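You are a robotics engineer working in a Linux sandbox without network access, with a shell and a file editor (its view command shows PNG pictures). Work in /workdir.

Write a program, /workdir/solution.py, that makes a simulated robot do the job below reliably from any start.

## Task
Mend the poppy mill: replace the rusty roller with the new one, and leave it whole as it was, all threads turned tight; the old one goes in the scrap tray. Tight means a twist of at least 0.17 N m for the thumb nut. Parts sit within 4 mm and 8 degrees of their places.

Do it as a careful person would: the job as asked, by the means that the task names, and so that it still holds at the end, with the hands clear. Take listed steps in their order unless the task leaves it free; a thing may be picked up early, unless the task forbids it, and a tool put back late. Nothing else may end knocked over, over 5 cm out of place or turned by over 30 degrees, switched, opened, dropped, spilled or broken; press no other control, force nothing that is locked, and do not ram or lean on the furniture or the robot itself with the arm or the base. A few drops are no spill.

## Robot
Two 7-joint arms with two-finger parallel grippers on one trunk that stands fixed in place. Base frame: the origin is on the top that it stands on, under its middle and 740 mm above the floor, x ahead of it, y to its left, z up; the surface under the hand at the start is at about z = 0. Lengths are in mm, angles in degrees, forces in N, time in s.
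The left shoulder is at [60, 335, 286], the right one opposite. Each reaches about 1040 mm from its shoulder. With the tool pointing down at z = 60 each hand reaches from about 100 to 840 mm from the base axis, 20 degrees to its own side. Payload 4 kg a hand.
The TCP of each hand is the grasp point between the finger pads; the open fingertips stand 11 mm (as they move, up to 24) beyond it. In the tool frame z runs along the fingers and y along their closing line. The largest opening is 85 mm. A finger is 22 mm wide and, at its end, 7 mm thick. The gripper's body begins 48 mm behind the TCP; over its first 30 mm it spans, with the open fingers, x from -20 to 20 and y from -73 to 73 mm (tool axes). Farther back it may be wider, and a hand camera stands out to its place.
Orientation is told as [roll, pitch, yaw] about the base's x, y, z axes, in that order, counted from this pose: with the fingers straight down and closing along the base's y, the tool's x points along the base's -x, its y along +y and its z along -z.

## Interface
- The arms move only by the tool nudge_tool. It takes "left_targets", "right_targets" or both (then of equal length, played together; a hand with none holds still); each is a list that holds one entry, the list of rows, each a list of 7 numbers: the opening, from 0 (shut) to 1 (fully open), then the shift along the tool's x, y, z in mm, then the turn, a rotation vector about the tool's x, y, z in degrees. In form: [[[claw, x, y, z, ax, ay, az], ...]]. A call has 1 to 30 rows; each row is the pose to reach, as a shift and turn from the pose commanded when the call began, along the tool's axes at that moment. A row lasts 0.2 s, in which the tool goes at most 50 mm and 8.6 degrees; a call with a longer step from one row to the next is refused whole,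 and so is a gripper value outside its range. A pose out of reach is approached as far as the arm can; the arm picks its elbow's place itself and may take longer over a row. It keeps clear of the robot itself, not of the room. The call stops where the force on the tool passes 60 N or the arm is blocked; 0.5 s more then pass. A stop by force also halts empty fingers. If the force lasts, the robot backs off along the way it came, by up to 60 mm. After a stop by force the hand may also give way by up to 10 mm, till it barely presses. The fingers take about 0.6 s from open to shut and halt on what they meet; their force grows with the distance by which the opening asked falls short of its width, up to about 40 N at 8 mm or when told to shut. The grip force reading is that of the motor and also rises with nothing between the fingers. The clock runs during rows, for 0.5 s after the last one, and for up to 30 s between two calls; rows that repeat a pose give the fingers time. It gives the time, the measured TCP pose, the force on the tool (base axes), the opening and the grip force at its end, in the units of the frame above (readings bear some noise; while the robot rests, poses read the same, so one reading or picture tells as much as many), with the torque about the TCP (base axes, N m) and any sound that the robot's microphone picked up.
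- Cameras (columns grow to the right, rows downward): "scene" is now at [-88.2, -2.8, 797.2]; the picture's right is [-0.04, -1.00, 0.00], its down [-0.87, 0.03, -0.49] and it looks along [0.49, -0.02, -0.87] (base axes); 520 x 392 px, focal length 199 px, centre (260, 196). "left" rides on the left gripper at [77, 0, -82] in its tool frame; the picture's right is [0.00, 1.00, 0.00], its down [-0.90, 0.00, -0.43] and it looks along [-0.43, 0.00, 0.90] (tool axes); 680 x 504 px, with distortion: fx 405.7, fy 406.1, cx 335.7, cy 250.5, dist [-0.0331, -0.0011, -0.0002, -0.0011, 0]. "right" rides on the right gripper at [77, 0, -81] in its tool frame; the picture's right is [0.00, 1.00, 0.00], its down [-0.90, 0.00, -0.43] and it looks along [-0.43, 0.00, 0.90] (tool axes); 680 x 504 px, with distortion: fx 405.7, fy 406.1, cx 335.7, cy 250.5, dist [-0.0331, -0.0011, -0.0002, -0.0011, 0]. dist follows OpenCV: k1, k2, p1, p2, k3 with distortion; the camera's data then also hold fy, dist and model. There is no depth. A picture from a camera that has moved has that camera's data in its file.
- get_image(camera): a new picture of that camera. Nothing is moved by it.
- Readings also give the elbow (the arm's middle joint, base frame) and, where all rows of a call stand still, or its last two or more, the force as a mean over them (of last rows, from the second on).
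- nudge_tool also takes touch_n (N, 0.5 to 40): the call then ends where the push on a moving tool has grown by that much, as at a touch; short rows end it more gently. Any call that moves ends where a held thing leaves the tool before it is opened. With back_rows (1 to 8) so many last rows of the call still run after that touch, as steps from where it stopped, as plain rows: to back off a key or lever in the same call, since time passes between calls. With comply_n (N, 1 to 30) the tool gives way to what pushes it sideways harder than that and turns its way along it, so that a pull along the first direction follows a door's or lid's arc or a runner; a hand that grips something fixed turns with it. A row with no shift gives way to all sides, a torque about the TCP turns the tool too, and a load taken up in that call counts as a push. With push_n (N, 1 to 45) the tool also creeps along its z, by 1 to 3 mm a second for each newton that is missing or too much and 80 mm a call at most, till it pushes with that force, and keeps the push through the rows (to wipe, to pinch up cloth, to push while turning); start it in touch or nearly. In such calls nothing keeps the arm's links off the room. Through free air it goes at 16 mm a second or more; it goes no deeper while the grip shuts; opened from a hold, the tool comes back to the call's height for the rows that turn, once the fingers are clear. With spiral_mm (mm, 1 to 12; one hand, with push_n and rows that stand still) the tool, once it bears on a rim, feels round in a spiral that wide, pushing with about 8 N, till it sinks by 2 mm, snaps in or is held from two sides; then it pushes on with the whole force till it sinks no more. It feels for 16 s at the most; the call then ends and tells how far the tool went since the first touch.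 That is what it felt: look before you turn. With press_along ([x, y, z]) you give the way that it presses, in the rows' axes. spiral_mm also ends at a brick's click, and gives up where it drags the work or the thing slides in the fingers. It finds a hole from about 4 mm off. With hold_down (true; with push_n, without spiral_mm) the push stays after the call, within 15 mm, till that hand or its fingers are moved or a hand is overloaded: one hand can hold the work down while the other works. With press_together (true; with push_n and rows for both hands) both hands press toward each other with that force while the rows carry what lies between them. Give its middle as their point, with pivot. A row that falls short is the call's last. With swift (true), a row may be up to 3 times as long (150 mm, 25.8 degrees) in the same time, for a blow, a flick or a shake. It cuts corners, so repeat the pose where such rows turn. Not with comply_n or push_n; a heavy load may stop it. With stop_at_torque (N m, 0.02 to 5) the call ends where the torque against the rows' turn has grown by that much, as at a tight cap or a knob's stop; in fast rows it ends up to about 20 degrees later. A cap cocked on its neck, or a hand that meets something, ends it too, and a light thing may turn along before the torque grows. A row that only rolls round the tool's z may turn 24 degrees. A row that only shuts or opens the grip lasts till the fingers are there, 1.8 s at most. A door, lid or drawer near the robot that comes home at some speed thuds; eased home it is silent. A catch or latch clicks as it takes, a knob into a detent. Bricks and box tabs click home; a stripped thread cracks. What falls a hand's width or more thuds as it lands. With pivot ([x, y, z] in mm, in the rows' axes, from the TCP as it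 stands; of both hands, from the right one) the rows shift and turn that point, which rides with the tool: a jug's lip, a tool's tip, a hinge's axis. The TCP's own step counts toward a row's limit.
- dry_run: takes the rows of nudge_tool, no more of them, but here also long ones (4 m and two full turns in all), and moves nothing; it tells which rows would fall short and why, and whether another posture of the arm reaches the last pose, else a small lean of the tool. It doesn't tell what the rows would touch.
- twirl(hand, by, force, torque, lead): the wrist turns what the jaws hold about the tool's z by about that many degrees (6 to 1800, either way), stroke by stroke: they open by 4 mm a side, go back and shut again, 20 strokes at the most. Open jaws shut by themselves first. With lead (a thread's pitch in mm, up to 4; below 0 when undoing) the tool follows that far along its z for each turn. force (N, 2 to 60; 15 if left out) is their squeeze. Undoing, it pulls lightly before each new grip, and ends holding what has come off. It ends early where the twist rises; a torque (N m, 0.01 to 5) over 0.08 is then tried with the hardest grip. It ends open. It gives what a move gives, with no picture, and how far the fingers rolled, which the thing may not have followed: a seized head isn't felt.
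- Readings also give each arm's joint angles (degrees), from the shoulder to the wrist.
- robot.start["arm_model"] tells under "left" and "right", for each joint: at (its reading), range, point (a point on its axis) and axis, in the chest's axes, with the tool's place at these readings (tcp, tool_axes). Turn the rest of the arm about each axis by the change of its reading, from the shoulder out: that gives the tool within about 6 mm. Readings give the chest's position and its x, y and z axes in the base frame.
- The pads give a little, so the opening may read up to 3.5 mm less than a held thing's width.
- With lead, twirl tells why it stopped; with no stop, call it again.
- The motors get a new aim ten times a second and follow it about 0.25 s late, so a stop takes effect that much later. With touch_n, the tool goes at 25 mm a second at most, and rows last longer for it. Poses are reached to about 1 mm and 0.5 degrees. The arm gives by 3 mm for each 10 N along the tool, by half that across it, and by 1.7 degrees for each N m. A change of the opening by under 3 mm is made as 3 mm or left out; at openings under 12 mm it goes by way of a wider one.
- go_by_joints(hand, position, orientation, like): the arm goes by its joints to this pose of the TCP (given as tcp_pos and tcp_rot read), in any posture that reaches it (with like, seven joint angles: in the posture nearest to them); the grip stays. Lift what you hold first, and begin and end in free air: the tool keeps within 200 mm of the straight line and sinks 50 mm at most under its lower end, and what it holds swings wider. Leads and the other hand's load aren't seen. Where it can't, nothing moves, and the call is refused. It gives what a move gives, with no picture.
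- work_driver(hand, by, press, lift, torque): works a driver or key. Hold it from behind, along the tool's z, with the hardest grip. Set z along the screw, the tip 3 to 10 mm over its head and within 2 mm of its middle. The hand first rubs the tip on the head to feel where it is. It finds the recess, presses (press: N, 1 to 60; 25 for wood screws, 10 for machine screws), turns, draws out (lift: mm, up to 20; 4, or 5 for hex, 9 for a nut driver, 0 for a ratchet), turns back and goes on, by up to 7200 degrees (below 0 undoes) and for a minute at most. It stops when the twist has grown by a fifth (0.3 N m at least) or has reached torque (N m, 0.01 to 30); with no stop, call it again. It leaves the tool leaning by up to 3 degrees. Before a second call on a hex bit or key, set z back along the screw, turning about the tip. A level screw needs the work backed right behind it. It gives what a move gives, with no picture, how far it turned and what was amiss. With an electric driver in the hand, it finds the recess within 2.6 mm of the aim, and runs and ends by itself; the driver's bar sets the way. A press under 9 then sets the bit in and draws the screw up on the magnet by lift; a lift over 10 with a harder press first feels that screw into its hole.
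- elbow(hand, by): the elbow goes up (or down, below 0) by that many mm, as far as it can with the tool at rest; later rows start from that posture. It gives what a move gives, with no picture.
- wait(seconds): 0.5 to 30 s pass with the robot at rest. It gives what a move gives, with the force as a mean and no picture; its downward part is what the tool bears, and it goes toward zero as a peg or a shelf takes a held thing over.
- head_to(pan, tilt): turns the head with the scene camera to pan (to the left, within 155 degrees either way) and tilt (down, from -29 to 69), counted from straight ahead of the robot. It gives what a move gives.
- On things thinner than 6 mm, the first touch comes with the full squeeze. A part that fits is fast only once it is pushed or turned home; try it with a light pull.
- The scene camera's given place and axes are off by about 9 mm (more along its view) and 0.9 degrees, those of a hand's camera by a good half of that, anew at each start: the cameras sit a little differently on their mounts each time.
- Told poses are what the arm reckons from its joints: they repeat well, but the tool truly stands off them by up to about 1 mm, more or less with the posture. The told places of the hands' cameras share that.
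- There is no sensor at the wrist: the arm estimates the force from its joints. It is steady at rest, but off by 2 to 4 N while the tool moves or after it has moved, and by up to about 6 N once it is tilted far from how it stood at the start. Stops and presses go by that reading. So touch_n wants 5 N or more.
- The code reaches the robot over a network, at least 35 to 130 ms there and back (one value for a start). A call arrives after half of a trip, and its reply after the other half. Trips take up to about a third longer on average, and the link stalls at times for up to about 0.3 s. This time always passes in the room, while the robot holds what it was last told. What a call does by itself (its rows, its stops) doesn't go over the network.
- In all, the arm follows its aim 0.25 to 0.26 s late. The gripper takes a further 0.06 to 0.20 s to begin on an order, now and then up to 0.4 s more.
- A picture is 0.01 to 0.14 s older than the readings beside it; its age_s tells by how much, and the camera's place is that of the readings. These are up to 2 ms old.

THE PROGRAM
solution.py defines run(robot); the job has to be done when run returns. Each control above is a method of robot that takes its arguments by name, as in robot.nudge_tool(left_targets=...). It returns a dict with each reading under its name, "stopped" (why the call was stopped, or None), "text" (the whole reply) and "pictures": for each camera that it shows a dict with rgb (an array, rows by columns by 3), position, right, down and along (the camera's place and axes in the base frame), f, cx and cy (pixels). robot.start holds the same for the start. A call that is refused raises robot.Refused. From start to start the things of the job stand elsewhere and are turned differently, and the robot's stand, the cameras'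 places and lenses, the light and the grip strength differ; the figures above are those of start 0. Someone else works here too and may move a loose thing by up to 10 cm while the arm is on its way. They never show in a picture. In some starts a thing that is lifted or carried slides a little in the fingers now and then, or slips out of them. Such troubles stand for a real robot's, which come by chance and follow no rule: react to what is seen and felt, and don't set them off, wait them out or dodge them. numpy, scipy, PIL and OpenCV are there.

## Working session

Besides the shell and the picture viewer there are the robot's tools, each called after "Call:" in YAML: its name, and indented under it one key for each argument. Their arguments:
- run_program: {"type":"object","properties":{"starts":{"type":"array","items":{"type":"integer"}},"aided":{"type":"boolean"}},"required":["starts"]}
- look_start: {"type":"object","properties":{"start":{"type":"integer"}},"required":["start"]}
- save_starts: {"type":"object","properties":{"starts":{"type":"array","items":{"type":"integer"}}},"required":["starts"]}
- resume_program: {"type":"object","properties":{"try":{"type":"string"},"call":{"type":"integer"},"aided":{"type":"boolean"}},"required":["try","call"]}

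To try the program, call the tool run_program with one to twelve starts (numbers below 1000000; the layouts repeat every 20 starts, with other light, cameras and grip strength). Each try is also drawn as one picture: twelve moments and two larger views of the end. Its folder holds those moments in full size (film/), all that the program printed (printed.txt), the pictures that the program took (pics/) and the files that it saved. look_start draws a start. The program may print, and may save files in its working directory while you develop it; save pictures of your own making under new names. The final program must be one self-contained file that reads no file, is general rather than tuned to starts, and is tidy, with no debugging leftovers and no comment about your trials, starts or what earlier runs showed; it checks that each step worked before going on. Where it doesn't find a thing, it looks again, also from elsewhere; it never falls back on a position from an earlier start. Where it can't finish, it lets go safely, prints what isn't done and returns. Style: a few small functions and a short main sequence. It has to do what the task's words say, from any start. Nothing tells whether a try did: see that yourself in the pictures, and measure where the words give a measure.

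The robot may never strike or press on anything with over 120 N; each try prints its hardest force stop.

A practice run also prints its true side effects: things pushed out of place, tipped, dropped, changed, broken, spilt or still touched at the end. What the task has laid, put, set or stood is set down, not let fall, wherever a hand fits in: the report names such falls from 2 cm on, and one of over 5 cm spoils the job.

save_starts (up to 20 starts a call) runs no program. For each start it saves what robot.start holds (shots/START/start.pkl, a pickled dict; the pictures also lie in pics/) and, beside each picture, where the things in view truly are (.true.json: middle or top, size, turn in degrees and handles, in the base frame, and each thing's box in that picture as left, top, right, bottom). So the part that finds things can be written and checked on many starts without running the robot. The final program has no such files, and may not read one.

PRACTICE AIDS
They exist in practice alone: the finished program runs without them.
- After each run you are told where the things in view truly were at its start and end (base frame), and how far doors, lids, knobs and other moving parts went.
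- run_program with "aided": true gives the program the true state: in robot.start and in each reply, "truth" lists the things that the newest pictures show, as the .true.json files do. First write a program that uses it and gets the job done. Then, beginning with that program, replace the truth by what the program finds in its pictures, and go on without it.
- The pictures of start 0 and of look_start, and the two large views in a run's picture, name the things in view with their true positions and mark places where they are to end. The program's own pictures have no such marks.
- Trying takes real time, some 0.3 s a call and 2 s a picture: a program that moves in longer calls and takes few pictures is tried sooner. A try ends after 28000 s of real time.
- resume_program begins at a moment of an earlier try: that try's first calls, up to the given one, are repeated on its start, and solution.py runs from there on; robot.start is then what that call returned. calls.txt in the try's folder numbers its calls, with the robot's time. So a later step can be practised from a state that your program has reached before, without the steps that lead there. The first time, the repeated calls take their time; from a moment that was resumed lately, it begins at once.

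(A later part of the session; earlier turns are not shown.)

```bash
cd /workdir; cut -c1-210 runs/010_start201/log.txt | sed -n '25,200p'
```

```text
#30 t97 r go_by > 349.5 -257.7 280.0 | 0.0 0.1 -164.9 o 85.2 F 0 -1 2 J 14 1 0 111 0 68 1
   FIND tray s12 0.91*/0.94/0.94 at 322.9 -303.7 14.0 -89.7 0.0 0.0 moved 34.0 19.5 0.0 -0.8 ERR -0.6 0.9 -0.0 cpu1.2
== pick hopper rt203
#33 t103 r go_by > 337.3 -48.2 233.6 | 0.1 -0.1 -60.6 o 85.2 F 0 -2 2 J 42 16 -4 102 1 62 73
#34 t104 r n2[1.0 -0.4 0.1 3.6 0.1 0.1 0.1] > 337.8 -49.3 230.3 | 0.1 -0.1 -60.6 o 85.2 F 0 -2 2 J 42 16 -4 102 1 62 73
   CHECK mill s14 0.68* at 337.4 -48.6 14.0 -60.7 0.0 0.0 moved -0.0 -0.2 0.0 0.0 ERR -0.2 0.6 -0.3 cpu0.7
   CHECK hopper s15 0.97*/0.97/0.96 at 337.4 -48.5 97.0 -60.7 0.0 0.0 moved -0.1 0.0 0.0 -0.0 ERR -0.2 0.6 -0.3 cpu0.5
#37 t106 r n2[1.0 0.9 0.0 20.3 0.1 0.1 0.1] > 337.1 -48.1 209.7 | -0.4 0.2 -60.6 o 85.2 F -0 -2 1 J 42 18 -4 104 1 58 73
#38 t107 r n2[1.0 -0.5 0.1 -0.3 -0.4 -0.2 0.1] > 338.2 -47.9 209.9 | 0.1 -0.1 -61.1 o 85.2 F -0 -1 0 J 42 18 -4 104 2 58 72
#39 t108 r n2[1.0 -0.2 -1.0 -0.1 0.1 0.1 -0.4] > 337.0 -49.1 210.9 | 0.1 -0.1 -60.6 o 85.2 F 0 -1 1 J 42 18 -4 104 2 58 73
#40 t110 r n8[1.0 0.4 0.6 30.9 0.1 0.1 0.1]t > 337.6 -48.8 179.1 | 0.1 -0.1 -60.6 o 85.2 F -2 -1 1 J 44 20 -2 107 1 52 73
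   CHECK hopper s16 0.97*/0.96/0.96 at 337.5 -48.6 97.0 -60.7 0.0 0.0 moved 0.1 -0.0 0.0 -0.0 ERR -0.1 0.6 -0.3 cpu0.4
#42 t112 r n2[1.0 0.2 -0.0 -0.9 0.1 0.1 0.1] > 337.6 -48.5 180.8 | -0.3 0.2 -60.6 o 85.2 F -0 -1 0 J 43 20 -2 107 1 53 74
#43 t113 r n2[1.0 -0.1 -0.2 0.8 -0.3 -0.2 0.1] > 337.4 -48.7 179.5 | 0.1 -0.1 -60.6 o 85.2 F 0 -0 1 J 44 20 -2 107 1 52 73
#44 t114 r n1[0.0 0.0 0.0 0.0 0.0 0.0 0.0] > 337.5 -48.6 179.8 | 0.1 -0.1 -60.6 o 57.6 F 0 -1 1 J 44 20 -2 107 1 52 73
#45 t117 r n8[0.0 -0.0 0.0 -28.0 -0.0 0.0 -0.0]t > 337.2 -48.5 207.8 | 0.1 -0.1 -60.6 o 57.6 F -1 -1 1 J 44 18 -2 105 1 57 73
== park hopper rt237
#46 t118 r n2[0.0 -0.0 0.0 -23.2 -0.0 0.0 -0.0] > 336.8 -48.7 230.9 | 0.1 -0.1 -60.6 o 57.6 F -0 -1 0 J 43 16 -3 102 1 62 73
#47 t120 r go_by > 433.1 -285.4 230.5 | -0.1 -0.2 -89.9 o 57.6 F 0 -2 -1 J 7 14 0 105 0 61 83
#48 t121 r n4[0.0 0.4 0.6 98.7 -0.1 0.2 0.1] > 433.8 -285.1 132.1 | 0.1 0.2 -90.0 o 57.6 F -0 -1 1 J 6 23 -0 115 -0 42 84
   CHECK hopper s17 0.96*/0.99/0.98 at 434.1 -284.8 49.3 -90.1 0.2 0.1 moved 0.1 0.2 0.0 -0.1 ERR -0.1 0.1 0.0 cpu0.5
#50 t123 r n2[0.0 -0.2 -0.5 7.3 0.1 -0.2 -0.1] > 433.5 -284.9 124.9 | 0.2 0.2 -90.0 o 57.6 F -1 -1 1 J 6 24 -0 115 -0 41 84
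#51 t127 r n21[0.0 -0.5 -0.3 33.1 0.2 -0.2 -0.1]t > 433.3 -285.5 97.0 | 0.0 -0.3 -90.0 o 57.6 F -1 -1 2 J 7 27 0 117 1 36 83 stopped in row 20 (right hand): the force on the tool changed by as much as was asked
#52 t129 r n1[1.0 0.0 0.0 0.0 0.0 0.0 0.0] > 433.3 -285.5 97.0 | 0.0 -0.3 -90.0 o 84.8 F -0 -0 1 J 7 27 0 117 1 36 83
#53 t130 r n3[1.0 -0.3 0.0 -50.0 -0.0 0.0 -0.0] > 433.6 -285.6 147.0 | -0.2 -0.3 -90.0 o 84.8 F -0 -1 1 J 6 22 -0 113 1 46 83
   CHECK hopper s18 0.99*/1.00/1.00 at 433.5 -286.1 14.2 -90.0 -0.3 -0.0 moved 0.2 0.0 -0.0 0.1 ERR -0.2 0.5 -0.1 cpu0.5
== pick thumb nut rt268
#55 t132 r n2[1.0 -0.2 -0.1 -39.0 -0.0 0.0 -0.0] > 433.9 -285.3 186.3 | -0.2 -0.3 -89.9 o 84.8 F 0 -3 0 J 6 18 -1 110 1 53 83
#56 t137 r go_by > 357.6 -84.3 186.0 | -0.1 0.2 -150.6 o 84.8 F 0 -1 1 J 39 18 -0 108 0 53 -10
#57 t138 r n1[0.4 0.0 0.0 0.0 0.0 0.0 0.0] > 357.7 -84.4 185.8 | -0.1 0.2 -150.6 o 38.0 F 0 -1 1 J 39 19 -0 108 -0 53 -10
   CHECK mill s19 0.75* at 337.5 -48.7 14.0 -60.6 0.0 0.0 moved 0.1 -0.1 0.0 0.0 ERR -0.5 -0.0 -0.3 cpu0.7
   CHECK thumb nut s20 0.86*/0.87/0.82 at 358.0 -84.4 106.0 -150.6 0.0 0.0 moved -0.3 0.2 0.0 -0.0 ERR -1.1 -0.0 0.6 cpu0.4
#60 t140 r n2[0.4 0.1 0.2 19.8 -0.1 -0.2 0.0] > 357.6 -84.6 165.8 | 0.2 -0.1 -150.6 o 38.0 F 0 -2 2 J 39 21 -0 110 0 50 -10
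#61 t142 r n7[0.4 0.4 -0.1 29.8 0.2 0.1 0.0]t > 357.6 -84.3 136.2 | 0.2 -0.2 -150.6 o 38.0 F -0 -2 1 J 39 24 -0 112 0 44 -10
   CHECK thumb nut s21 0.76*/0.78/0.77 at 357.9 -84.3 106.0 -150.6 0.0 0.0 moved -0.0 -0.1 0.0 -0.0 ERR -1.1 -0.1 0.6 cpu0.4
#63 t145 r n6[0.4 0.0 0.0 0.0 0.0 0.0 104.2] > 357.9 -83.3 136.6 | -0.2 0.0 104.8 o 38.0 F 0 -2 2 J 89 46 81 114 -51 67 -62
#64 t146 r n2[0.4 1.0 0.2 0.6 -0.2 0.0 -0.0] > 358.3 -85.0 136.4 | 0.4 -0.2 105.0 o 38.0 F 1 -1 2 J 88 46 81 114 -51 68 -61
#65 t150 r n11[0.0 0.0 0.0 -0.6 0.0 0.0 -230.0] > 356.8 -84.8 137.2 | 0.2 0.3 -24.7 o 24.0 F -6 -2 2 J -8 56 -85 111 59 74 58
#66 t151 r n2[0.0 0.0 0.0 -3.0 -0.0 0.0 -0.0] > 356.8 -84.9 137.2 | 0.2 0.4 -24.7 o 24.0 F -4 -0 -6 J -8 56 -85 111 59 74 58
#67 t155 r n11[0.4 0.0 0.0 0.0 0.0 0.0 230.5] > 357.7 -84.7 139.7 | 0.0 -0.1 104.5 o 38.4 F 0 -1 2 J 89 46 81 114 -50 68 -62
#68 t156 r n2[0.4 -0.3 -0.3 3.1 -0.0 0.1 -0.0] > 357.7 -85.4 136.9 | 0.2 -0.1 104.6 o 38.4 F -0 -0 2 J 89 46 81 114 -51 67 -62
#69 t160 r n11[0.0 0.0 0.0 -0.6 0.0 0.0 -230.0] > 357.3 -85.1 137.3 | 0.1 0.2 -25.0 o 24.8 F -6 -0 1 J -8 56 -85 111 59 74 58
#70 t161 r n2[0.0 0.0 0.0 -3.0 -0.0 0.0 -0.0] > 357.3 -85.2 137.3 | 0.1 0.4 -25.0 o 24.8 F -5 2 -6 J -8 56 -85 111 59 74 58
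#71 t166 r n11[0.4 0.0 0.0 0.0 0.0 0.0 230.3] > 358.7 -84.2 140.1 | 0.0 0.0 104.2 o 37.6 F -0 -1 1 J 89 46 81 114 -50 68 -63
#72 t167 r n2[0.4 -0.1 0.8 2.8 -0.0 0.0 -0.0] > 357.6 -84.8 137.1 | 0.2 0.0 104.3 o 37.6 F 0 -2 1 J 89 46 81 114 -50 67 -62
#73 t171 r n11[0.0 0.0 0.0 -0.6 0.0 0.0 -230.0] > 358.1 -85.6 137.7 | 0.1 -0.2 -25.6 o 24.8 F 1 -3 3 J -8 56 -85 111 59 75 57
#74 t172 r n2[0.0 -0.0 0.0 -3.0 -0.0 0.0 -0.0] > 358.1 -85.6 137.7 | 0.1 -0.1 -25.6 o 24.8 F 2 -2 -5 J -8 56 -85 111 59 74 57
#75 t176 r n11[0.4 0.0 0.0 0.0 0.0 0.0 229.4] > 356.9 -84.6 140.6 | 0.0 0.0 104.6 o 37.6 F -1 -1 2 J 89 45 81 114 -50 67 -63
#76 t177 r n2[0.4 -0.0 -1.1 2.7 -0.0 0.0 -0.0] > 357.9 -85.0 138.5 | 0.1 0.0 104.7 o 37.6 F -0 -1 1 J 89 46 80 114 -50 67 -62
#77 t181 r n11[0.0 0.0 0.0 -0.6 0.0 0.0 -230.0] > 358.5 -86.0 138.2 | -0.1 -0.1 -25.2 o 24.0 F -2 -4 1 J -8 56 -85 111 59 75 57
#78 t182 r n2[0.0 -0.0 -0.0 -3.0 -0.0 0.0 -0.0] > 358.6 -86.0 138.2 | -0.1 0.0 -25.1 o 24.0 F -0 -3 -6 J -8 56 -85 111 59 75 57
#79 t186 r n11[0.4 0.0 0.0 0.0 0.0 0.0 230.0] > 358.6 -84.2 141.5 | 0.1 0.0 104.9 o 38.4 F 0 -1 1 J 89 45 80 114 -49 67 -63
#80 t187 r n2[0.4 -0.1 0.7 2.9 0.1 -0.0 0.0] > 357.5 -84.5 139.0 | 0.2 0.0 105.0 o 38.4 F -0 -0 2 J 89 45 80 114 -50 67 -63
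#81 t191 r n11[0.0 0.0 0.0 -0.6 0.0 0.0 -230.0] > 358.4 -86.0 139.7 | 0.1 0.0 -25.0 o 24.8 F -1 -5 1 J -8 56 -86 111 59 75 57
#82 t192 r n2[0.0 -0.0 0.0 -3.0 -0.0 0.0 -0.0] > 358.5 -86.0 139.7 | 0.0 0.1 -25.0 o 24.8 F -0 -4 -6 J -8 56 -86 111 59 75 58
#83 t197 r n11[0.4 0.0 0.0 0.0 0.0 0.0 230.2] > 357.9 -83.9 142.3 | 0.3 0.0 104.7 o 37.6 F -1 -1 2 J 89 45 80 113 -49 67 -64
#84 t198 r n2[0.4 0.4 0.1 3.1 0.3 0.0 -0.0] > 357.9 -84.8 139.2 | 0.2 0.0 104.5 o 37.6 F -1 -1 2 J 89 45 80 114 -49 67 -63
#85 t202 r n11[0.0 0.0 0.0 -0.6 0.0 0.0 -230.0] > 358.3 -85.9 140.2 | 0.2 -0.1 -25.1 o 24.8 F -6 -4 2 J -8 56 -86 111 59 75 57
#86 t203 r n2[0.0 -0.0 0.0 -3.0 -0.0 0.0 -0.0] > 358.4 -85.9 140.2 | 0.2 0.0 -25.1 o 24.8 F -4 -3 -6 J -8 56 -86 111 59 75 57
#87 t207 r n11[0.4 0.0 0.0 0.0 0.0 0.0 230.1] > 357.9 -84.4 143.0 | -0.1 -0.1 104.2 o 37.6 F 0 -2 1 J 89 45 80 114 -49 67 -64
#88 t208 r n2[0.4 -0.1 -0.0 3.2 -0.1 0.1 0.0] > 358.3 -84.6 139.5 | 0.0 -0.1 104.3 o 37.6 F 1 -1 0 J 89 45 80 114 -49 66 -64
#89 t212 r n11[0.0 0.0 0.0 -0.6 0.0 0.0 -230.0] > 358.2 -85.9 140.3 | 0.1 -0.4 -25.4 o 24.4 F -2 -4 2 J -8 56 -86 111 60 75 57
#90 t213 r n2[0.0 -0.0 0.0 -3.0 -0.0 0.0 -0.0] > 358.2 -85.9 140.3 | 0.2 -0.2 -25.4 o 24.4 F 0 -3 -5 J -8 56 -86 111 59 75 57
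#91 t218 r n11[0.4 0.0 0.0 0.0 0.0 0.0 229.6] > 358.3 -84.8 143.1 | 0.0 0.4 104.8 o 38.4 F -1 -1 1 J 89 44 80 114 -48 66 -64
#92 t219 r n2[0.4 -0.6 0.2 2.6 0.0 -0.4 0.0] > 357.5 -84.8 140.6 | -0.1 -0.1 104.8 o 38.4 F 0 -1 1 J 89 44 80 114 -49 66 -63
#93 t223 r n11[0.0 0.0 0.0 -0.6 0.0 0.0 -230.0] > 358.1 -85.9 141.1 | 0.2 -0.2 -25.2 o 24.8 F -2 -4 1 J -8 56 -86 111 60 75 57
#94 t224 r n2[0.0 -0.0 0.0 -3.0 -0.0 0.0 -0.0] > 358.2 -85.9 141.1 | 0.2 -0.1 -25.3 o 24.8 F 1 -4 -6 J -8 56 -86 111 59 75 57
#95 t229 r n11[0.4 0.0 0.0 0.0 0.0 0.0 229.8] > 357.3 -84.3 144.8 | -0.2 -0.3 105.0 o 38.4 F -1 -0 1 J 89 44 80 114 -48 66 -64
#96 t230 r n2[0.4 0.2 -0.6 3.7 -0.2 0.3 0.0] > 358.1 -84.8 140.2 | 0.2 0.1 104.9 o 38.4 F -0 -1 2 J 88 44 79 114 -48 66 -64
#97 t233 r n11[0.0 0.0 0.0 -0.6 0.0 0.0 -230.0] > 358.3 -85.7 140.9 | 0.1 -0.1 -24.6 o 24.8 F -4 -5 2 J -8 57 -87 111 60 76 57
#98 t234 r n2[0.0 -0.0 0.0 -3.0 -0.0 0.0 -0.0] > 358.3 -85.7 140.9 | 0.0 0.0 -24.6 o 24.8 F -3 -4 -5 J -8 57 -87 111 60 76 57
#99 t239 r n11[0.4 0.0 0.0 0.0 0.0 0.0 230.5] > 358.2 -84.1 144.1 | 0.1 -0.1 104.6 o 37.6 F -0 -1 1 J 89 44 80 113 -48 66 -64
#100 t240 r n2[0.4 0.1 0.3 2.4 0.1 0.1 0.0] > 358.3 -85.2 141.9 | 0.2 -0.1 104.7 o 37.6 F 0 -2 1 J 88 44 79 114 -48 66 -64
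#101 t244 r n11[0.0 0.0 0.0 -0.6 0.0 0.0 -230.0] > 358.4 -85.2 143.6 | -0.1 0.0 -25.4 o 24.4 F -3 -3 2 J -8 57 -87 110 59 77 57
#102 t245 r n2[0.0 -0.0 -0.0 -3.0 -0.0 0.0 -0.0] > 358.0 -84.7 145.2 | -0.2 -0.1 -25.6 o 24.4 F 0 -1 1 J -8 57 -87 110 59 77 57
#103 t249 r n11[0.4 0.0 0.0 0.0 0.0 0.0 229.2] > 357.4 -84.2 145.4 | -0.1 0.2 105.3 o 38.4 F -1 -1 1 J 89 44 79 114 -48 66 -64
#104 t250 r n2[0.4 0.2 -0.5 3.4 -0.1 -0.2 -0.0] > 358.0 -84.5 141.9 | 0.0 0.2 105.4 o 38.4 F 0 -2 1 J 89 44 79 114 -48 66 -64
#105 t254 r n11[0.0 0.0 0.0 -0.6 0.0 0.0 -230.0] > 359.7 -85.5 144.5 | 0.2 0.0 -24.7 o 24.8 F -2 -5 2 J -8 57 -87 110 60 77 57
#106 t255 r n2[0.0 -0.0 0.0 -3.0 -0.0 0.0 -0.0] > 359.5 -84.0 147.0 | 0.3 0.3 -24.6 o 24.8 F 0 -2 2 J -8 57 -88 110 59 77 58
#107 t257 r n8[0.0 0.1 0.1 -28.0 -0.0 0.0 -0.0]t > 358.0 -84.6 173.4 | -0.1 0.4 -24.7 o 24.8 F -0 -1 1 J -9 55 -90 108 56 80 60
== park thumb nut rt606
#108 t262 r go_by > 223.6 63.3 178.0 | 0.1 -0.1 -90.0 o 24.8 F 1 -2 0 J 66 24 -2 102 1 54 22
#109 t263 r n4[0.0 0.4 -0.4 97.0 0.1 0.1 -0.0] > 222.3 63.4 80.9 | 0.1 0.0 -90.0 o 24.8 F 0 -1 0 J 66 33 -2 108 2 38 21
   CHECK thumb nut s22 0.75*/0.75/0.74 at 222.6 63.6 48.9 -90.0 0.0 0.1 moved 0.9 0.2 0.0 -0.0 ERR 1.4 0.5 -1.5 cpu0.4
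#111 t265 r n2[0.0 1.0 0.9 6.9 0.1 0.0 -0.0] > 224.0 65.2 74.4 | -0.4 0.0 -90.0 o 24.8 F -1 -0 1 J 65 34 -2 108 2 38 22
#112 t266 r n2[0.0 -0.8 -0.8 0.4 -0.4 -0.0 -0.0] > 222.9 64.0 74.0 | 0.1 0.0 -90.0 o 24.8 F -1 -1 0 J 66 34 -2 109 2 37 21
#113 t270 r n21[0.0 0.4 0.2 33.0 0.1 0.0 -0.0]t > 223.3 64.5 43.9 | 0.1 0.0 -90.0 o 24.8 F -0 -2 1 J 66 38 -2 110 2 33 20 stopped in row 21 (right hand): the force on the tool changed by as much as was asked; t
#114 t271 r n1[0.4 0.0 0.0 0.0 0.0 0.0 0.0] > 223.3 64.5 43.9 | 0.1 0.0 -90.0 o 37.6 F 0 -1 1 J 66 38 -2 110 2 33 20
#115 t272 r n3[0.4 -0.0 0.1 -50.0 -0.0 0.0 -0.0] > 223.2 65.0 94.6 | 0.1 0.0 -90.0 o 37.6 F -0 -2 1 J 66 32 -2 107 2 40 20
   CHECK thumb nut s23 0.98*/0.98/0.98 at 223.5 65.7 11.9 -90.0 0.0 0.1 moved -1.0 -0.0 0.0 -0.0 ERR 0.3 0.5 -2.5 cpu0.4
== pick thumb nut rt645
#117 t274 r n4[0.4 -0.0 0.2 -91.4 -0.0 0.0 -0.0] > 223.6 64.5 185.4 | 0.1 0.0 -90.0 o 37.6 F -0 -2 0 J 65 24 -4 101 2 56 21
#118 t276 r go_by > 317.3 -13.3 185.7 | 0.0 0.0 -120.5 o 37.6 F 1 -2 1 J 51 21 -0 104 0 54 9
   CHECK mill s24 0.76* at 338.2 -49.6 14.0 -60.5 0.0 0.0 moved 1.2 0.2 0.0 0.1 ERR -0.4 -0.0 -0.3 cpu0.7
   CHECK thumb nut s25 0.90*/0.86/0.85 at 318.2 -13.5 106.0 -120.5 0.0 0.0 moved -0.4 -0.0 0.0 0.0 ERR -0.5 -0.0 0.6 cpu0.4
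#121 t278 r n2[0.4 0.3 0.9 19.7 -0.0 0.0 0.0] > 318.2 -13.8 166.1 | -0.1 0.0 -120.6 o 37.6 F 0 -1 1 J 50 23 -0 106 0 51 9
#122 t280 r n8[0.4 0.2 -0.1 30.1 -0.1 -0.0 -0.1]t > 317.8 -12.9 136.2 | -0.1 0.0 -120.5 o 37.6 F 0 -1 2 J 50 26 -0 108 0 46 9
   CHECK thumb nut s26 0.72*/0.74/0.74 at 318.4 -13.7 106.0 -120.5 0.0 0.0 moved 0.0 0.2 0.0 0.0 ERR -0.5 0.1 0.6 cpu0.3
#124 t282 r n2[0.4 -0.4 0.9 0.2 -0.1 0.0 0.0] > 318.4 -13.9 136.3 | -0.1 0.0 -120.6 o 37.6 F -0 -0 2 J 50 26 -0 108 0 46 9
#125 t284 r n7[0.4 0.0 0.0 0.0 0.0 0.0 123.3] > 318.6 -13.6 136.0 | -0.3 0.2 116.0 o 37.6 F -2 -0 1 J 97 45 75 110 -48 65 -67
#126 t285 r n2[0.4 -0.1 0.2 -0.0 -0.3 -0.2 -0.0] > 319.0 -13.7 135.5 | 0.2 0.0 116.1 o 37.6 F -1 -1 1 J 96 45 75 110 -48 66 -66
#127 t289 r n11[0.0 0.0 0.0 -0.6 0.0 0.0 -230.0] > 317.8 -13.9 136.1 | 0.2 0.2 -13.5 o 24.8 F -5 -4 0 J 6 63 -90 107 64 82 56
#128 t290 r n2[0.0 0.0 0.0 -3.0 -0.0 0.0 -0.0] > 317.9 -13.9 136.1 | 0.2 0.4 -13.5 o 24.8 F -4 -3 -6 J 5 63 -90 107 64 82 56
#129 t295 r n11[0.4 0.0 0.0 0.0 0.0 0.0 230.6] > 319.1 -13.5 139.3 | -0.1 -0.1 115.2 o 37.6 F 0 -0 1 J 97 44 75 110 -48 66 -68
#130 t296 r n2[0.4 -0.2 0.7 2.7 -0.1 0.1 -0.0] > 317.7 -13.5 137.4 | 0.0 -0.1 115.4 o 37.6 F -1 -1 1 J 97 44 75 110 -48 66 -67
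#131 t299 r n11[0.0 0.0 0.0 -0.6 0.0 0.0 -230.0] > 317.6 -13.8 137.3 | 0.1 0.2 -14.2 o 24.8 F -4 -2 2 J 6 63 -90 107 64 82 55
#132 t300 r n2[0.0 0.0 0.0 -3.0 -0.0 0.0 -0.0] > 317.7 -13.8 137.3 | 0.1 0.4 -14.1 o 24.8 F -3 0 -5 J 5 63 -90 107 64 82 56
#133 t305 r n11[0.4 0.0 0.0 0.0 0.0 0.0 229.9] > 317.9 -13.4 140.5 | 0.2 0.3 115.7 o 37.6 F 0 -1 0 J 97 44 75 109 -47 66 -68
#134 t306 r n2[0.4 0.4 -0.3 3.2 0.2 -0.3 -0.0] > 317.9 -13.9 136.8 | -0.1 -0.2 115.6 o 37.6 F -0 -1 1 J 97 44 75 110 -48 65 -67
#135 t310 r n11[0.0 0.0 0.0 -0.6 0.0 0.0 -230.0] > 318.0 -14.0 137.4 | 0.3 0.1 -14.2 o 24.0 F -4 -1 2 J 5 63 -90 107 64 82 55
#136 t311 r n2[0.0 0.0 0.0 -3.0 -0.0 0.0 -0.0] > 318.0 -14.0 137.4 | 0.3 0.1 -14.2 o 24.0 F -4 0 -6 J 5 63 -90 107 64 82 55
#137 t315 r n11[0.4 0.0 0.0 0.0 0.0 0.0 229.8] > 318.3 -13.6 141.2 | -0.2 -0.4 115.8 o 38.4 F -0 -2 1 J 97 44 75 110 -48 65 -67
#138 t316 r n2[0.4 0.1 -0.0 3.3 -0.2 0.4 0.0] > 318.3 -13.8 138.0 | 0.1 0.1 115.9 o 38.4 F -1 -2 1 J 97 44 74 110 -48 65 -67
#139 t320 r n11[0.0 0.0 0.0 -0.6 0.0 0.0 -230.0] > 317.8 -13.9 138.6 | 0.0 0.2 -13.8 o 24.8 F -6 -2 2 J 6 63 -90 107 64 83 56
#140 t321 r n2[0.0 0.0 0.0 -3.0 -0.0 0.0 -0.0] > 317.9 -13.9 138.6 | -0.1 0.3 -13.9 o 24.8 F -6 -1 -3 J 6 63 -90 106 64 83 56
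#141 t326 r n11[0.4 0.0 0.0 0.0 0.0 0.0 230.0] > 318.5 -13.6 141.1 | 0.1 -0.1 115.8 o 37.6 F 1 -1 2 J 97 44 75 110 -47 66 -68
#142 t327 r n2[0.4 -0.0 0.2 2.5 0.1 0.1 0.0] > 318.6 -14.7 138.5 | 0.2 0.0 116.0 o 37.6 F 1 -1 -0 J 96 44 74 110 -47 65 -67
#143 t331 r n11[0.0 0.0 0.0 -0.6 0.0 0.0 -230.0] > 317.2 -13.6 139.4 | 0.1 0.3 -13.7 o 24.8 F -6 0 1 J 6 63 -90 107 64 83 56
#144 t332 r n2[0.0 0.0 0.0 -3.0 -0.0 0.0 -0.0] > 317.3 -13.6 139.4 | 0.1 0.4 -13.7 o 24.8 F -6 2 -5 J 5 63 -91 107 64 83 56
#145 t337 r n11[0.4 0.0 0.0 0.0 0.0 0.0 230.3] > 317.8 -13.7 142.3 | 0.2 0.1 115.6 o 37.6 F -0 -2 1 J 97 44 74 110 -47 66 -68
#146 t338 r n2[0.4 0.2 -0.5 3.1 0.2 -0.1 -0.0] > 318.9 -13.9 138.9 | 0.2 0.2 115.7 o 37.6 F 1 -1 0 J 96 44 74 110 -47 65 -68
#147 t342 r n11[0.0 0.0 0.0 -0.6 0.0 0.0 -230.0] > 317.2 -13.8 139.4 | 0.3 -0.1 -14.2 o 24.4 F -7 0 1 J 6 63 -90 107 64 83 55
#148 t343 r n2[0.0 -0.0 0.0 -3.0 -0.0 0.0 -0.0] > 317.2 -13.8 139.4 | 0.3 -0.1 -14.1 o 24.4 F -6 2 -6 J 6 63 -90 107 64 83 55
#149 t347 r n11[0.4 0.0 0.0 0.0 0.0 0.0 229.6] > 319.0 -13.7 142.4 | -0.2 -0.1 115.9 o 38.4 F 0 -1 1 J 97 43 74 110 -47 65 -68
#150 t348 r n2[0.4 -0.3 0.6 2.6 -0.2 0.1 -0.0] > 318.0 -14.2 140.0 | 0.1 0.4 116.0 o 38.4 F 1 -1 1 J 97 44 74 110 -46 65 -68
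#151 t352 r n11[0.0 0.0 0.0 -0.6 0.0 0.0 -230.0] > 317.8 -14.0 141.1 | 0.1 0.2 -13.9 o 24.8 F -6 -0 2 J 6 63 -91 106 64 83 55
#152 t353 r n2[0.0 0.0 0.0 -3.0 -0.0 0.0 -0.0] > 317.8 -14.0 141.1 | 0.1 0.3 -13.9 o 24.8 F -4 1 -5 J 5 63 -91 106 64 83 55
#153 t358 r n11[0.4 0.0 0.0 0.0 0.0 0.0 230.1] > 318.3 -13.5 143.5 | 0.1 0.3 115.7 o 38.4 F 1 -1 1 J 97 43 74 109 -46 65 -69
#154 t359 r n2[0.4 0.1 0.0 3.0 0.1 -0.3 -0.0] > 318.6 -14.8 141.0 | 0.2 0.2 115.9 o 38.4 F 0 -2 2 J 96 43 74 110 -46 65 -68
#155 t363 r n11[0.0 0.0 0.0 -0.6 0.0 0.0 -230.0] > 317.3 -14.1 141.8 | 0.3 0.2 -13.7 o 24.8 F -5 -1 -0 J 5 63 -91 107 64 83 56
#156 t364 r n2[0.0 0.0 0.0 -3.0 -0.0 0.0 -0.0] > 317.4 -14.1 141.8 | 0.3 0.4 -13.7 o 24.8 F -4 1 -5 J 5 63 -91 107 64 83 56
#157 t368 r n11[0.4 0.0 0.0 0.0 0.0 0.0 230.4] > 317.7 -13.5 144.6 | -0.2 -0.1 115.4 o 37.6 F -0 -1 1 J 97 43 74 110 -46 65 -69
#158 t370 r n2[0.4 0.4 -0.5 3.5 -0.2 0.1 0.0] > 319.2 -14.6 140.7 | -0.1 0.0 115.6 o 37.6 F -1 -1 0 J 96 43 74 110 -46 65 -68
#159 t373 r n11[0.0 0.0 0.0 -0.6 0.0 0.0 -230.0] > 317.3 -13.8 141.9 | 0.1 0.4 -14.2 o 24.4 F -7 0 0 J 5 64 -91 106 64 84 55
#160 t374 r n2[0.0 0.0 0.0 -3.0 -0.0 0.0 -0.0] > 317.3 -13.8 141.9 | 0.0 0.4 -14.2 o 24.4 F -7 1 -4 J 6 64 -91 106 64 84 55
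#161 t379 r n11[0.4 0.0 0.0 0.0 0.0 0.0 229.8] > 318.6 -14.0 144.4 | 0.1 0.1 115.4 o 38.4 F -0 -2 2 J 96 43 74 109 -46 65 -69
#162 t380 r n2[0.4 -0.4 0.1 2.6 0.1 -0.1 0.0] > 318.7 -14.1 141.8 | 0.2 0.1 115.6 o 38.4 F 0 -1 2 J 96 43 73 109 -46 65 -69
#163 t384 r n11[0.0 0.0 0.0 -0.6 0.0 0.0 -230.0] > 318.5 -13.6 144.4 | 0.2 0.3 -14.2 o 24.8 F -5 -3 3 J 5 64 -92 106 64 84 55
#164 t385 r n2[0.0 0.0 0.0 -3.0 -0.0 0.0 -0.0] > 318.6 -13.8 145.5 | 0.2 0.3 -14.2 o 24.8 F -5 -1 0 J 5 63 -92 106 64 84 55
#165 t389 r n11[0.4 0.0 0.0 0.0 0.0 0.0 229.9] > 318.8 -13.6 145.5 | -0.1 -0.2 115.4 o 38.4 F 0 -0 2 J 96 42 74 110 -46 65 -69
#166 t390 r n2[0.4 -0.1 0.4 3.5 -0.1 0.2 0.0] > 317.8 -14.0 141.9 | 0.2 0.3 115.5 o 38.4 F 0 -1 2 J 96 43 73 109 -46 65 -70
#167 t394 r n11[0.0 0.0 0.0 -0.6 0.0 0.0 -230.0] > 318.1 -13.8 142.2 | -0.2 0.0 -14.1 o 24.8 F 2 -2 0 J 6 64 -91 106 64 84 55
#168 t396 r n2[0.0 -0.0 -0.0 -3.0 -0.0 0.0 -0.0] > 317.6 -13.6 144.7 | -0.2 -0.1 -14.1 o 24.8 F 3 -0 -1 J 6 63 -92 106 64 84 55
#169 t399 r n9[0.0 -0.0 -0.1 -28.0 -0.0 0.0 -0.0]t > 318.3 -14.4 173.5 | -0.3 0.1 -14.1 o 24.8 F -1 -0 0 J 5 61 -94 104 60 87 57
== park thumb nut rt1014
#170 t405 r go_by > 433.4 65.4 171.8 | 0.0 -0.1 -89.9 o 24.8 F -1 -1 0 J 59 39 23 78 -16 66 55
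#171 t407 r n4[0.0 0.2 -0.0 93.1 0.0 0.1 0.1] > 433.0 65.8 78.5 | 0.0 -0.1 -89.9 o 24.8 F 1 -2 0 J 58 46 20 84 -17 53 57
   CHECK thumb nut s27 0.74*/0.68/0.74 at 433.5 66.6 48.8 -89.9 -0.1 0.0 moved -1.5 0.5 0.0 -0.0 ERR -0.6 0.5 0.4 cpu0.5
#173 t408 r n2[0.0 -1.9 -0.1 6.8 0.0 0.1 0.1] > 433.0 63.5 72.4 | 0.0 -0.1 -89.9 o 24.8 F -0 -1 0 J 58 46 20 84 -18 53 58
#174 t409 r n2[0.0 0.4 -0.1 0.7 0.0 0.1 0.1] > 433.2 63.6 71.3 | 0.0 0.5 -90.4 o 24.8 F -1 -1 1 J 58 46 20 85 -19 52 58
#175 t410 r n2[0.0 0.3 -0.3 -0.4 0.0 -0.5 -0.4] > 432.7 64.6 71.7 | 0.0 -0.1 -89.9 o 24.8 F 0 -0 0 J 58 46 20 84 -18 52 58
#176 t415 r n21[0.0 -0.6 0.2 33.0 0.0 0.1 0.1]t > 432.5 63.4 44.4 | 0.0 -0.1 -89.9 o 24.8 F -0 -0 2 J 57 49 19 86 -19 49 58 stopped in row 20 (right hand): the force on the tool changed by as much as was asked;
#177 t416 r n1[0.4 0.0 0.0 0.0 0.0 0.0 0.0] > 432.5 63.4 44.2 | -0.1 -0.1 -89.9 o 38.4 F 0 -0 1 J 57 49 19 86 -19 49 58
#178 t417 r n3[0.4 -0.1 -0.1 -50.0 -0.0 0.0 -0.0] > 432.9 63.6 94.9 | 0.0 0.0 -89.9 o 38.4 F 0 -3 1 J 58 44 20 84 -17 55 57
   CHECK thumb nut s28 0.90*/0.95/0.92 at 433.4 64.6 14.7 -89.9 -0.1 0.0 moved -0.4 0.3 0.0 -0.0 ERR -0.6 0.4 0.3 cpu0.4
== pick bridge rt1061
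#180 t418 r n3[0.4 -0.0 0.0 -72.1 -0.0 0.0 -0.0] > 433.0 63.9 166.7 | 0.0 -0.1 -89.9 o 38.4 F -1 -1 1 J 59 39 22 79 -15 65 55
#181 t421 r go_by > 337.9 -49.6 166.9 | 0.1 0.3 -60.6 o 38.4 F 0 -1 2 J 44 21 -2 109 0 50 74
#182 t422 r n2[0.4 -0.2 0.2 2.9 0.1 -0.3 -0.1] > 338.2 -49.5 163.7 | -0.2 -0.2 -60.6 o 38.4 F -0 -1 0 J 44 22 -1 108 1 50 73
#183 t422 r n1[0.8 0.0 0.0 0.0 0.0 0.0 0.0] > 338.2 -49.5 163.7 | -0.2 -0.2 -60.6 o 72.4 F -1 -0 0 J 44 22 -1 108 1 50 73
   CHECK mill s29 0.77* at 338.9 -49.5 14.0 -61.0 0.0 0.0 moved 0.3 0.7 0.0 -0.5 ERR 0.1 1.0 -0.3 cpu0.7
   CHECK bridge s30 0.85*/0.86/0.86 at 339.1 -49.4 82.0 -61.4 0.0 0.0 moved -0.1 0.2 0.0 -0.4 ERR -0.5 0.4 0.0 cpu0.5
#186 t425 r n2[0.8 -0.3 0.9 19.7 -0.2 0.2 0.8] > 339.4 -49.4 144.0 | 0.2 -0.1 -61.1 o 72.4 F -0 -1 1 J 44 24 -1 110 1 46 73
#187 t427 r n8[0.8 0.2 -0.4 30.0 0.2 0.1 0.3]t > 338.2 -49.8 114.3 | 0.2 -0.1 -61.6 o 72.4 F -1 -1 1 J 44 27 -1 112 1 41 72
   CHECK bridge s31 0.99*/0.98/0.98 at 339.0 -49.8 82.0 -61.4 0.0 0.0 moved 0.3 -0.3 0.0 0.1 ERR -0.2 0.1 -0.0 cpu0.5
#189 t429 r n2[0.8 -0.4 0.7 0.3 0.2 0.1 -0.2] > 339.8 -49.6 113.6 | -0.2 0.2 -61.6 o 72.4 F -1 -1 1 J 44 27 -2 112 1 41 73
#190 t430 r n2[0.8 0.2 -0.8 -0.4 -0.2 -0.2 -0.2] > 338.8 -49.5 114.6 | -0.2 0.2 -61.1 o 72.4 F -1 -0 1 J 44 27 -2 112 1 41 73
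#191 t430 r n2[0.8 -0.3 0.1 0.6 -0.2 -0.2 0.3] > 339.2 -49.9 113.4 | 0.2 -0.1 -61.1 o 72.4 F 1 -0 0 J 44 27 -2 112 1 40 73
#192 t432 r n1[0.0 0.0 0.0 0.0 0.0 0.0 0.0] > 339.3 -49.7 114.1 | 0.0 -0.1 -61.5 o 56.4 F -1 -1 3 J 44 27 -2 112 1 41 72
#193 t435 r n9[0.0 -0.0 0.0 -28.0 -0.0 0.0 -0.0]t > 338.8 -50.2 142.1 | 0.2 -0.1 -61.6 o 56.4 F -0 -1 -0 J 44 24 -2 110 1 46 72
== park bridge rt1101
#194 t436 r n2[0.0 -0.1 0.1 -31.9 -0.0 0.0 -0.0] > 338.8 -50.1 174.0 | 0.2 -0.1 -61.6 o 56.4 F 1 -1 1 J 43 21 -2 108 1 51 72
#195 t438 r go_by > 393.4 145.1 173.4 | -0.1 -0.3 -89.8 o 56.4 F 0 -1 -0 J 63 43 16 68 -12 71 43
#196 t440 r n4[0.0 -0.0 0.1 92.3 -0.1 0.3 0.2] > 393.7 144.3 81.0 | 0.1 0.4 -90.2 o 56.4 F 1 -0 1 J 62 49 14 75 -13 57 44
   CHECK bridge s32 0.81*/0.81/0.80 at 393.8 145.3 48.9 -89.5 0.4 0.1 moved -0.7 0.1 -0.0 0.7 ERR -0.2 -0.2 -0.1 cpu0.5
#198 t441 r n2[0.0 -0.4 -0.5 6.9 0.1 -0.4 0.4] > 392.6 143.9 74.9 | 0.1 -0.1 -90.7 o 56.0 F 0 -1 0 J 62 50 14 75 -13 57 43
```

```bash
cd /workdir; sed -n '/pick rusty/,$p' runs/010_start201/log.txt | cut -c1-170 | head -24; echo; for s in 205 206 210 214 218; do echo $s; sed -n '/pick rusty/,$p' runs/010_start$s/log.txt | grep 'stopped' | cut -c1-140 | head -2; done
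```

```text
== pick rusty roller rt1146
#208 t458 r go_by > 318.8 -60.4 167.2 | 0.0 10.2 -151.0 o 72.0 F -0 -0 1 J 41 14 -9 121 10 36 -29
#209 t459 r n2[0.8 -1.9 0.3 10.5 -0.0 -0.2 0.0] > 318.4 -60.6 156.3 | 0.0 10.1 -151.0 o 72.0 F -1 -1 1 J 42 15 -9 122 11 34 -29
#210 t460 r n1[0.6 0.0 0.0 0.0 0.0 0.0 0.0] > 318.7 -61.0 156.5 | -0.1 9.8 -151.0 o 50.0 F 0 -0 0 J 41 16 -9 122 10 34 -29
   CHECK mill s35 0.66* at 338.5 -49.1 14.0 -60.8 0.0 0.0 moved -0.6 -0.2 0.0 0.2 ERR -0.8 -0.6 -0.4 cpu0.7
   CHECK rusty roller s36 0.75*/0.75/0.75 at 322.2 -58.2 75.8 -150.9 10.0 -0.0 moved 1.2 0.1 -0.0 -0.0 ERR -0.5 -0.6 -0.3 cpu0.5
#213 t462 r n2[0.6 -4.4 -0.7 19.7 -0.1 0.2 -0.1] > 317.3 -60.6 136.1 | -0.1 9.8 -151.0 o 50.0 F 0 -0 1 J 42 18 -8 124 12 30 -31
#214 t464 r n7[0.6 -5.0 0.3 29.4 -0.1 0.2 -0.1]t > 317.5 -60.9 111.9 | 0.1 10.2 -151.0 o 50.0 F 0 -2 2 J 44 21 -6 126 14 24 -33 stopped in row 7 (right hand): the force o
PRINT The rusty roller: the fingers met something on the way down
#215 t466 r n5[0.6 29.8 0.3 -165.4 -0.0 0.0 -0.0] > 317.5 -61.4 279.4 | 0.1 10.3 -151.0 o 50.0 F 0 -1 0 J 39 4 -11 108 5 58 -23
#216 t468 r go_by > 343.1 -35.9 280.1 | -0.1 0.0 -133.7 o 50.0 F 1 -1 1 J 45 15 -1 94 0 71 0
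   FIND rusty roller s37 0.82*/0.82/0.83 0.56*/0.58/0.56 at 322.7 -58.1 75.9 -150.9 10.0 -0.0 moved -0.5 0.1 0.0 0.0 ERR -1.1 -0.1 -0.1 cpu1.6
== pick rusty roller rt1181
#218 t472 r go_by > 318.0 -61.1 166.5 | -0.3 9.9 -150.8 o 50.0 F 1 -2 1 J 41 14 -9 121 9 36 -28
#219 t473 r n2[0.6 -1.6 -0.3 10.0 -0.3 0.1 0.1] > 317.3 -60.5 157.0 | 0.4 10.1 -150.7 o 50.0 F -1 -1 1 J 42 15 -9 122 11 34 -30
   CHECK mill s38 0.67* at 338.6 -49.4 14.0 -60.9 0.0 0.0 moved 0.3 -0.1 0.0 -0.1 ERR -0.7 -0.3 -0.4 cpu0.7
   CHECK rusty roller s39 0.71*/0.71/0.70 at 322.3 -58.4 75.8 -150.9 10.0 0.0 moved 0.3 -0.2 -0.0 0.0 ERR -0.6 -0.4 -0.3 cpu0.5
#222 t475 r n2[0.6 -3.6 0.5 20.3 0.4 -0.1 0.2] > 317.6 -61.4 136.3 | -0.2 9.9 -151.3 o 50.0 F 1 -1 1 J 42 18 -8 124 12 30 -31
#223 t477 r n7[0.6 -4.9 -0.2 29.5 -0.1 0.1 -0.4]t > 317.8 -60.2 111.8 | -0.1 10.0 -150.8 o 50.0 F 1 -0 2 J 44 21 -6 126 14 24 -33 stopped in row 7 (right hand): the force
PRINT The rusty roller: the fingers met something on the way down
#224 t479 r n5[0.6 29.2 -0.3 -165.6 -0.0 0.0 -0.0] > 317.6 -60.5 279.7 | -0.1 10.1 -150.9 o 50.0 F 1 -0 -0 J 39 5 -11 108 5 58 -23
#225 t481 r go_by > 342.9 -36.7 279.9 | 0.0 0.1 -133.4 o 50.0 F 0 0 2 J 45 15 -1 94 0 71 0
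   FIND rusty roller s40 0.83*/0.83/0.83 0.54/0.84*/0.83 at 322.9 -58.1 75.9 -150.9 10.0 -0.0 moved -0.6 0.0 0.0 -0.0 ERR -1.3 0.0 -0.1 cpu1.6
== pick rusty roller rt1209

205
#212 t463 r n8[0.6 -5.5 -0.5 29.6 0.1 0.0 -0.2]t > 356.0 21.5 112.2 | -0.2 10.0 -173.0 o 49.6 F -1 0 0 J 58 30 5 108 8 35 -53 stopped in row
#221 t480 r n7[0.6 -5.4 -0.4 29.5 0.2 0.1 0.1]t > 356.3 20.8 112.1 | 0.0 10.2 -173.4 o 49.6 F -0 0 0 J 58 30 4 108 9 36 -55 stopped in row 7
206
#210 t464 r n7[0.6 -5.5 -0.1 29.4 0.1 0.2 0.2]t > 255.7 -47.2 111.8 | -0.1 10.2 162.5 o 49.6 F -1 0 2 J 65 22 1 124 18 34 -96 stopped in row
#221 t486 r n7[0.6 -5.2 0.4 29.4 -0.0 0.1 0.1]t > 254.4 -47.7 111.7 | 0.1 9.9 162.4 o 49.9 F -2 0 2 J 66 22 2 124 16 34 -95 stopped in row 7
210
#215 t469 r n8[0.6 -5.5 0.4 29.9 0.2 0.1 0.0]t > 377.4 -40.5 111.7 | 0.0 10.0 -153.3 o 49.9 F -0 -1 1 J 37 26 -10 116 15 30 -31 stopped in r
#226 t485 r n8[0.6 -5.1 0.4 29.8 0.2 -0.0 0.3]t > 376.1 -40.4 111.8 | -0.2 10.1 -153.7 o 49.9 F 0 1 1 J 38 26 -9 116 14 29 -31 stopped in ro
214
#205 t438 r n8[0.6 -5.2 0.3 30.1 0.1 0.3 -0.3]t > 345.6 -72.6 111.8 | 0.0 10.4 -148.6 o 50.0 F -2 1 2 J 35 22 -10 124 16 25 -27 stopped in r
#216 t453 r n8[0.6 -5.0 0.6 29.9 -0.2 -0.1 0.3]t > 345.5 -72.6 112.0 | 0.1 10.3 -149.0 o 50.0 F -1 0 3 J 35 22 -11 124 16 25 -28 stopped in 
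218
#210 t450 r n8[0.6 -5.0 -0.4 30.0 -0.1 0.3 0.2]t > 315.7 -160.5 111.7 | -0.3 10.3 -152.7 o 49.9 F -1 1 1 J 22 15 -15 137 16 18 -24 stopped i
#221 t465 r n8[0.6 -5.1 0.2 29.6 0.2 -0.2 0.4]t > 315.2 -159.3 111.6 | 0.0 10.2 -152.8 o 49.9 F 0 0 2 J 22 15 -16 137 18 19 -26 stopped in r
```

```bash
cd /workdir; grep -n -B8 -A6 'missed' runs/010_start200/log.txt | cut -c1-170 | head -40; cat vis.py | head -60; cat pk.py
```

```text
100-#103 t246 r n2[0.0 -0.0 0.0 -3.0 -0.0 0.0 -0.0] > 293.9 -9.1 145.0 | 0.0 -0.3 -10.9 o 24.5 F 1 -7 -5 J 8 58 -87 108 60 78 57
101-#104 t250 r n11[0.4 0.0 0.0 0.0 0.0 0.0 229.6] > 291.7 -7.6 145.5 | 0.1 -0.2 119.3 o 38.3 F -0 -0 -4 J 102 45 79 111 -49 68 -65
102-#105 t251 r n2[0.4 0.9 -0.3 3.5 0.1 0.2 -0.0] > 292.8 -8.1 141.7 | 0.0 0.4 119.4 o 38.3 F 0 1 -0 J 102 45 79 112 -49 67 -65
103-#106 t255 r n11[0.0 0.0 0.0 -0.6 0.0 0.0 -230.0] > 294.1 -9.1 144.5 | 0.1 -0.2 -10.5 o 24.8 F -2 -5 -0 J 8 58 -87 108 60 78 58
104-#107 t256 r n2[0.0 -0.0 0.0 -3.0 -0.0 0.0 -0.0] > 294.3 -9.1 145.7 | 0.1 -0.2 -10.2 o 24.8 F -3 -4 -4 J 8 58 -87 108 60 78 58
105-#108 t260 r n11[0.4 0.0 0.0 0.0 0.0 0.0 230.4] > 292.8 -8.2 145.3 | -0.2 0.2 118.8 o 38.3 F 1 -2 -1 J 103 45 79 112 -48 67 -66
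106-#109 t261 r n2[0.4 -0.2 0.4 3.3 -0.2 -0.2 0.0] > 293.0 -8.7 142.3 | 0.3 -0.1 118.9 o 38.3 F 0 0 -1 J 102 45 78 112 -49 67 -65 heard: thud, thud
107-#110 t266 r n11[0.0 0.0 0.0 -0.6 0.0 0.0 -230.0] > 292.3 -8.3 142.8 | -0.1 0.0 -11.0 o 0.0 F -1 1 -2 J 8 58 -87 108 60 78 57
108:PRINT The thumb nut: the fingers missed it
109-#111 t268 r n1[0.4 0.0 0.0 0.0 0.0 0.0 0.0] > 292.4 -8.3 142.8 | -0.1 0.0 -11.1 o 38.0 F -0 1 -2 J 8 58 -87 108 60 78 57
110-== pick thumb nut rt613
111-#112 t269 r n3[0.4 -0.0 -0.1 -49.2 -0.0 0.0 -0.0] > 292.4 -8.8 192.1 | -0.1 0.0 -11.0 o 38.0 F -0 2 -2 J 7 54 -91 104 55 82 60
112-#113 t274 r go_by > 292.5 -7.6 191.9 | -0.1 0.1 -110.7 o 38.0 F -0 -0 -2 J 53 20 -1 106 0 55 15
113-   CHECK mill s22 0.76* at 306.9 28.6 14.0 -109.7 0.0 0.0 moved 0.9 0.9 0.0 0.9 ERR 0.4 0.0 -0.3 cpu0.6
114-   CHECK thumb nut s23 0.24*/0.25/0.26 at 293.5 -9.6 112.0 -109.7 0.0 0.0 moved 0.0 0.0 0.0 0.0 ERR 82.3 1.7 6.7 cpu0.5
import os; os.environ['OMP_NUM_THREADS']='1'; os.environ['OPENBLAS_NUM_THREADS']='1'
import glob,pickle,time
for f in sorted(glob.glob('/workdir/src/[a-d]_*.py')): exec(open(f).read())
from pk import sheet,gam,load
np.set_printoptions(precision=2,suppress=True,linewidth=170)
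DOWN=np.diag([-1.,1,-1])
def pics(run,tag): return [dict(pickle.load(open(f,'rb')),file=f) for f in sorted(glob.glob(f'/workdir/runs/{run}/v*_{tag}.pkl'))]
def hand(p):
    H=np.eye(4); H[:3,:3]=p['R']@DOWN; H[:3,3]=p['p']; return H
def shot(p,mount=np.eye(4),scr=()): return Shot(p,mount,[(gripper(p['opening']),hand(p)),*scr])
def tru(p,name,dz): return [frame(*(np.array(t['centre'])-[0,0,dz]),t['yaw']) for t in p['truth'] if t['name']==name and 'centre' in t]
def six(T): return np.r_[T[:3,3],Rotation.from_matrix(T[:3,:3]).as_euler('xyz',degrees=True)[::-1]]
def draw(s,items,crop=True,k=2,g=.6):
    im=cv2.resize(gam(s.picture['rgb'],g),None,fx=k,fy=k,interpolation=cv2.INTER_CUBIC); al=[]
    for shape,pose in items:
        pts,_=shape.outline(pose,s.eye); pts=pts[s.shows(apply(pose,pts))]; px=(s.project(apply(pose,pts))+.5)*k-.5; al.append(px)
        for x,y in px: cv2.circle(im,(int(x*16),int(y*16)),12,(0,255,0),-1,cv2.LINE_AA,4)
    if crop:
        al=np.vstack(al); a=np.maximum(al.min(0)-25,0).astype(int); b=(al.max(0)+25).astype(int); im=im[a[1]:b[1],a[0]:b[0]]
    return np.ascontiguousarray(im)
def fitsheet(ims,cols,w,h):
    sheet([cv2.resize(i,None,fx=min(w/i.shape[1],h/i.shape[0]),fy=min(w/i.shape[1],h/i.shape[0]),interpolation=cv2.INTER_AREA) for i in ims],cols)
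KINDS={'poppy mill stand':(STAND,51.7,0),'bearing bridge':(BRIDGE,12,0),'thumb nut':(NUT,8.6,0),'poppy hopper':(HOPPER,43.7,0),'roller':(STEEL_ROLLER,0,90),'rusty roller':(RUSTY_ROLLER,0,90),'scrap tray':(TRAY,11,0)}
def world(p):
    return [(n,sh,T@frame(yaw=a)) for n,(sh,dz,a) in KINDS.items() for T in tru(p,n,dz)]
import sys,pickle,glob,numpy as np,cv2
from PIL import Image
def load(run,n): return pickle.load(open(glob.glob(f'/workdir/runs/{run}/v{int(n):03d}_*.pkl')[0],'rb'))
def sheet(ims,cols=3,sc=1,out='/workdir/pics/m.png'):
    ims=[Image.fromarray(i) for i in ims]
    w,h=int(max(i.width for i in ims)*sc),int(max(i.height for i in ims)*sc)
    W=Image.new('RGB',(min(cols,len(ims))*w,-(-len(ims)//cols)*h))
    for i,im in enumerate(ims): W.paste(im.resize((int(im.width*sc),int(im.height*sc)),Image.LANCZOS),((i%cols)*w,(i//cols)*h))
    W.save(out)
def gam(a,g=.6): return (255*(a/255.)**g).astype(np.uint8)
if __name__=='__main__':
    sheet([gam(load(sys.argv[1],n)['rgb'],.7) for n in sys.argv[2:]])
```

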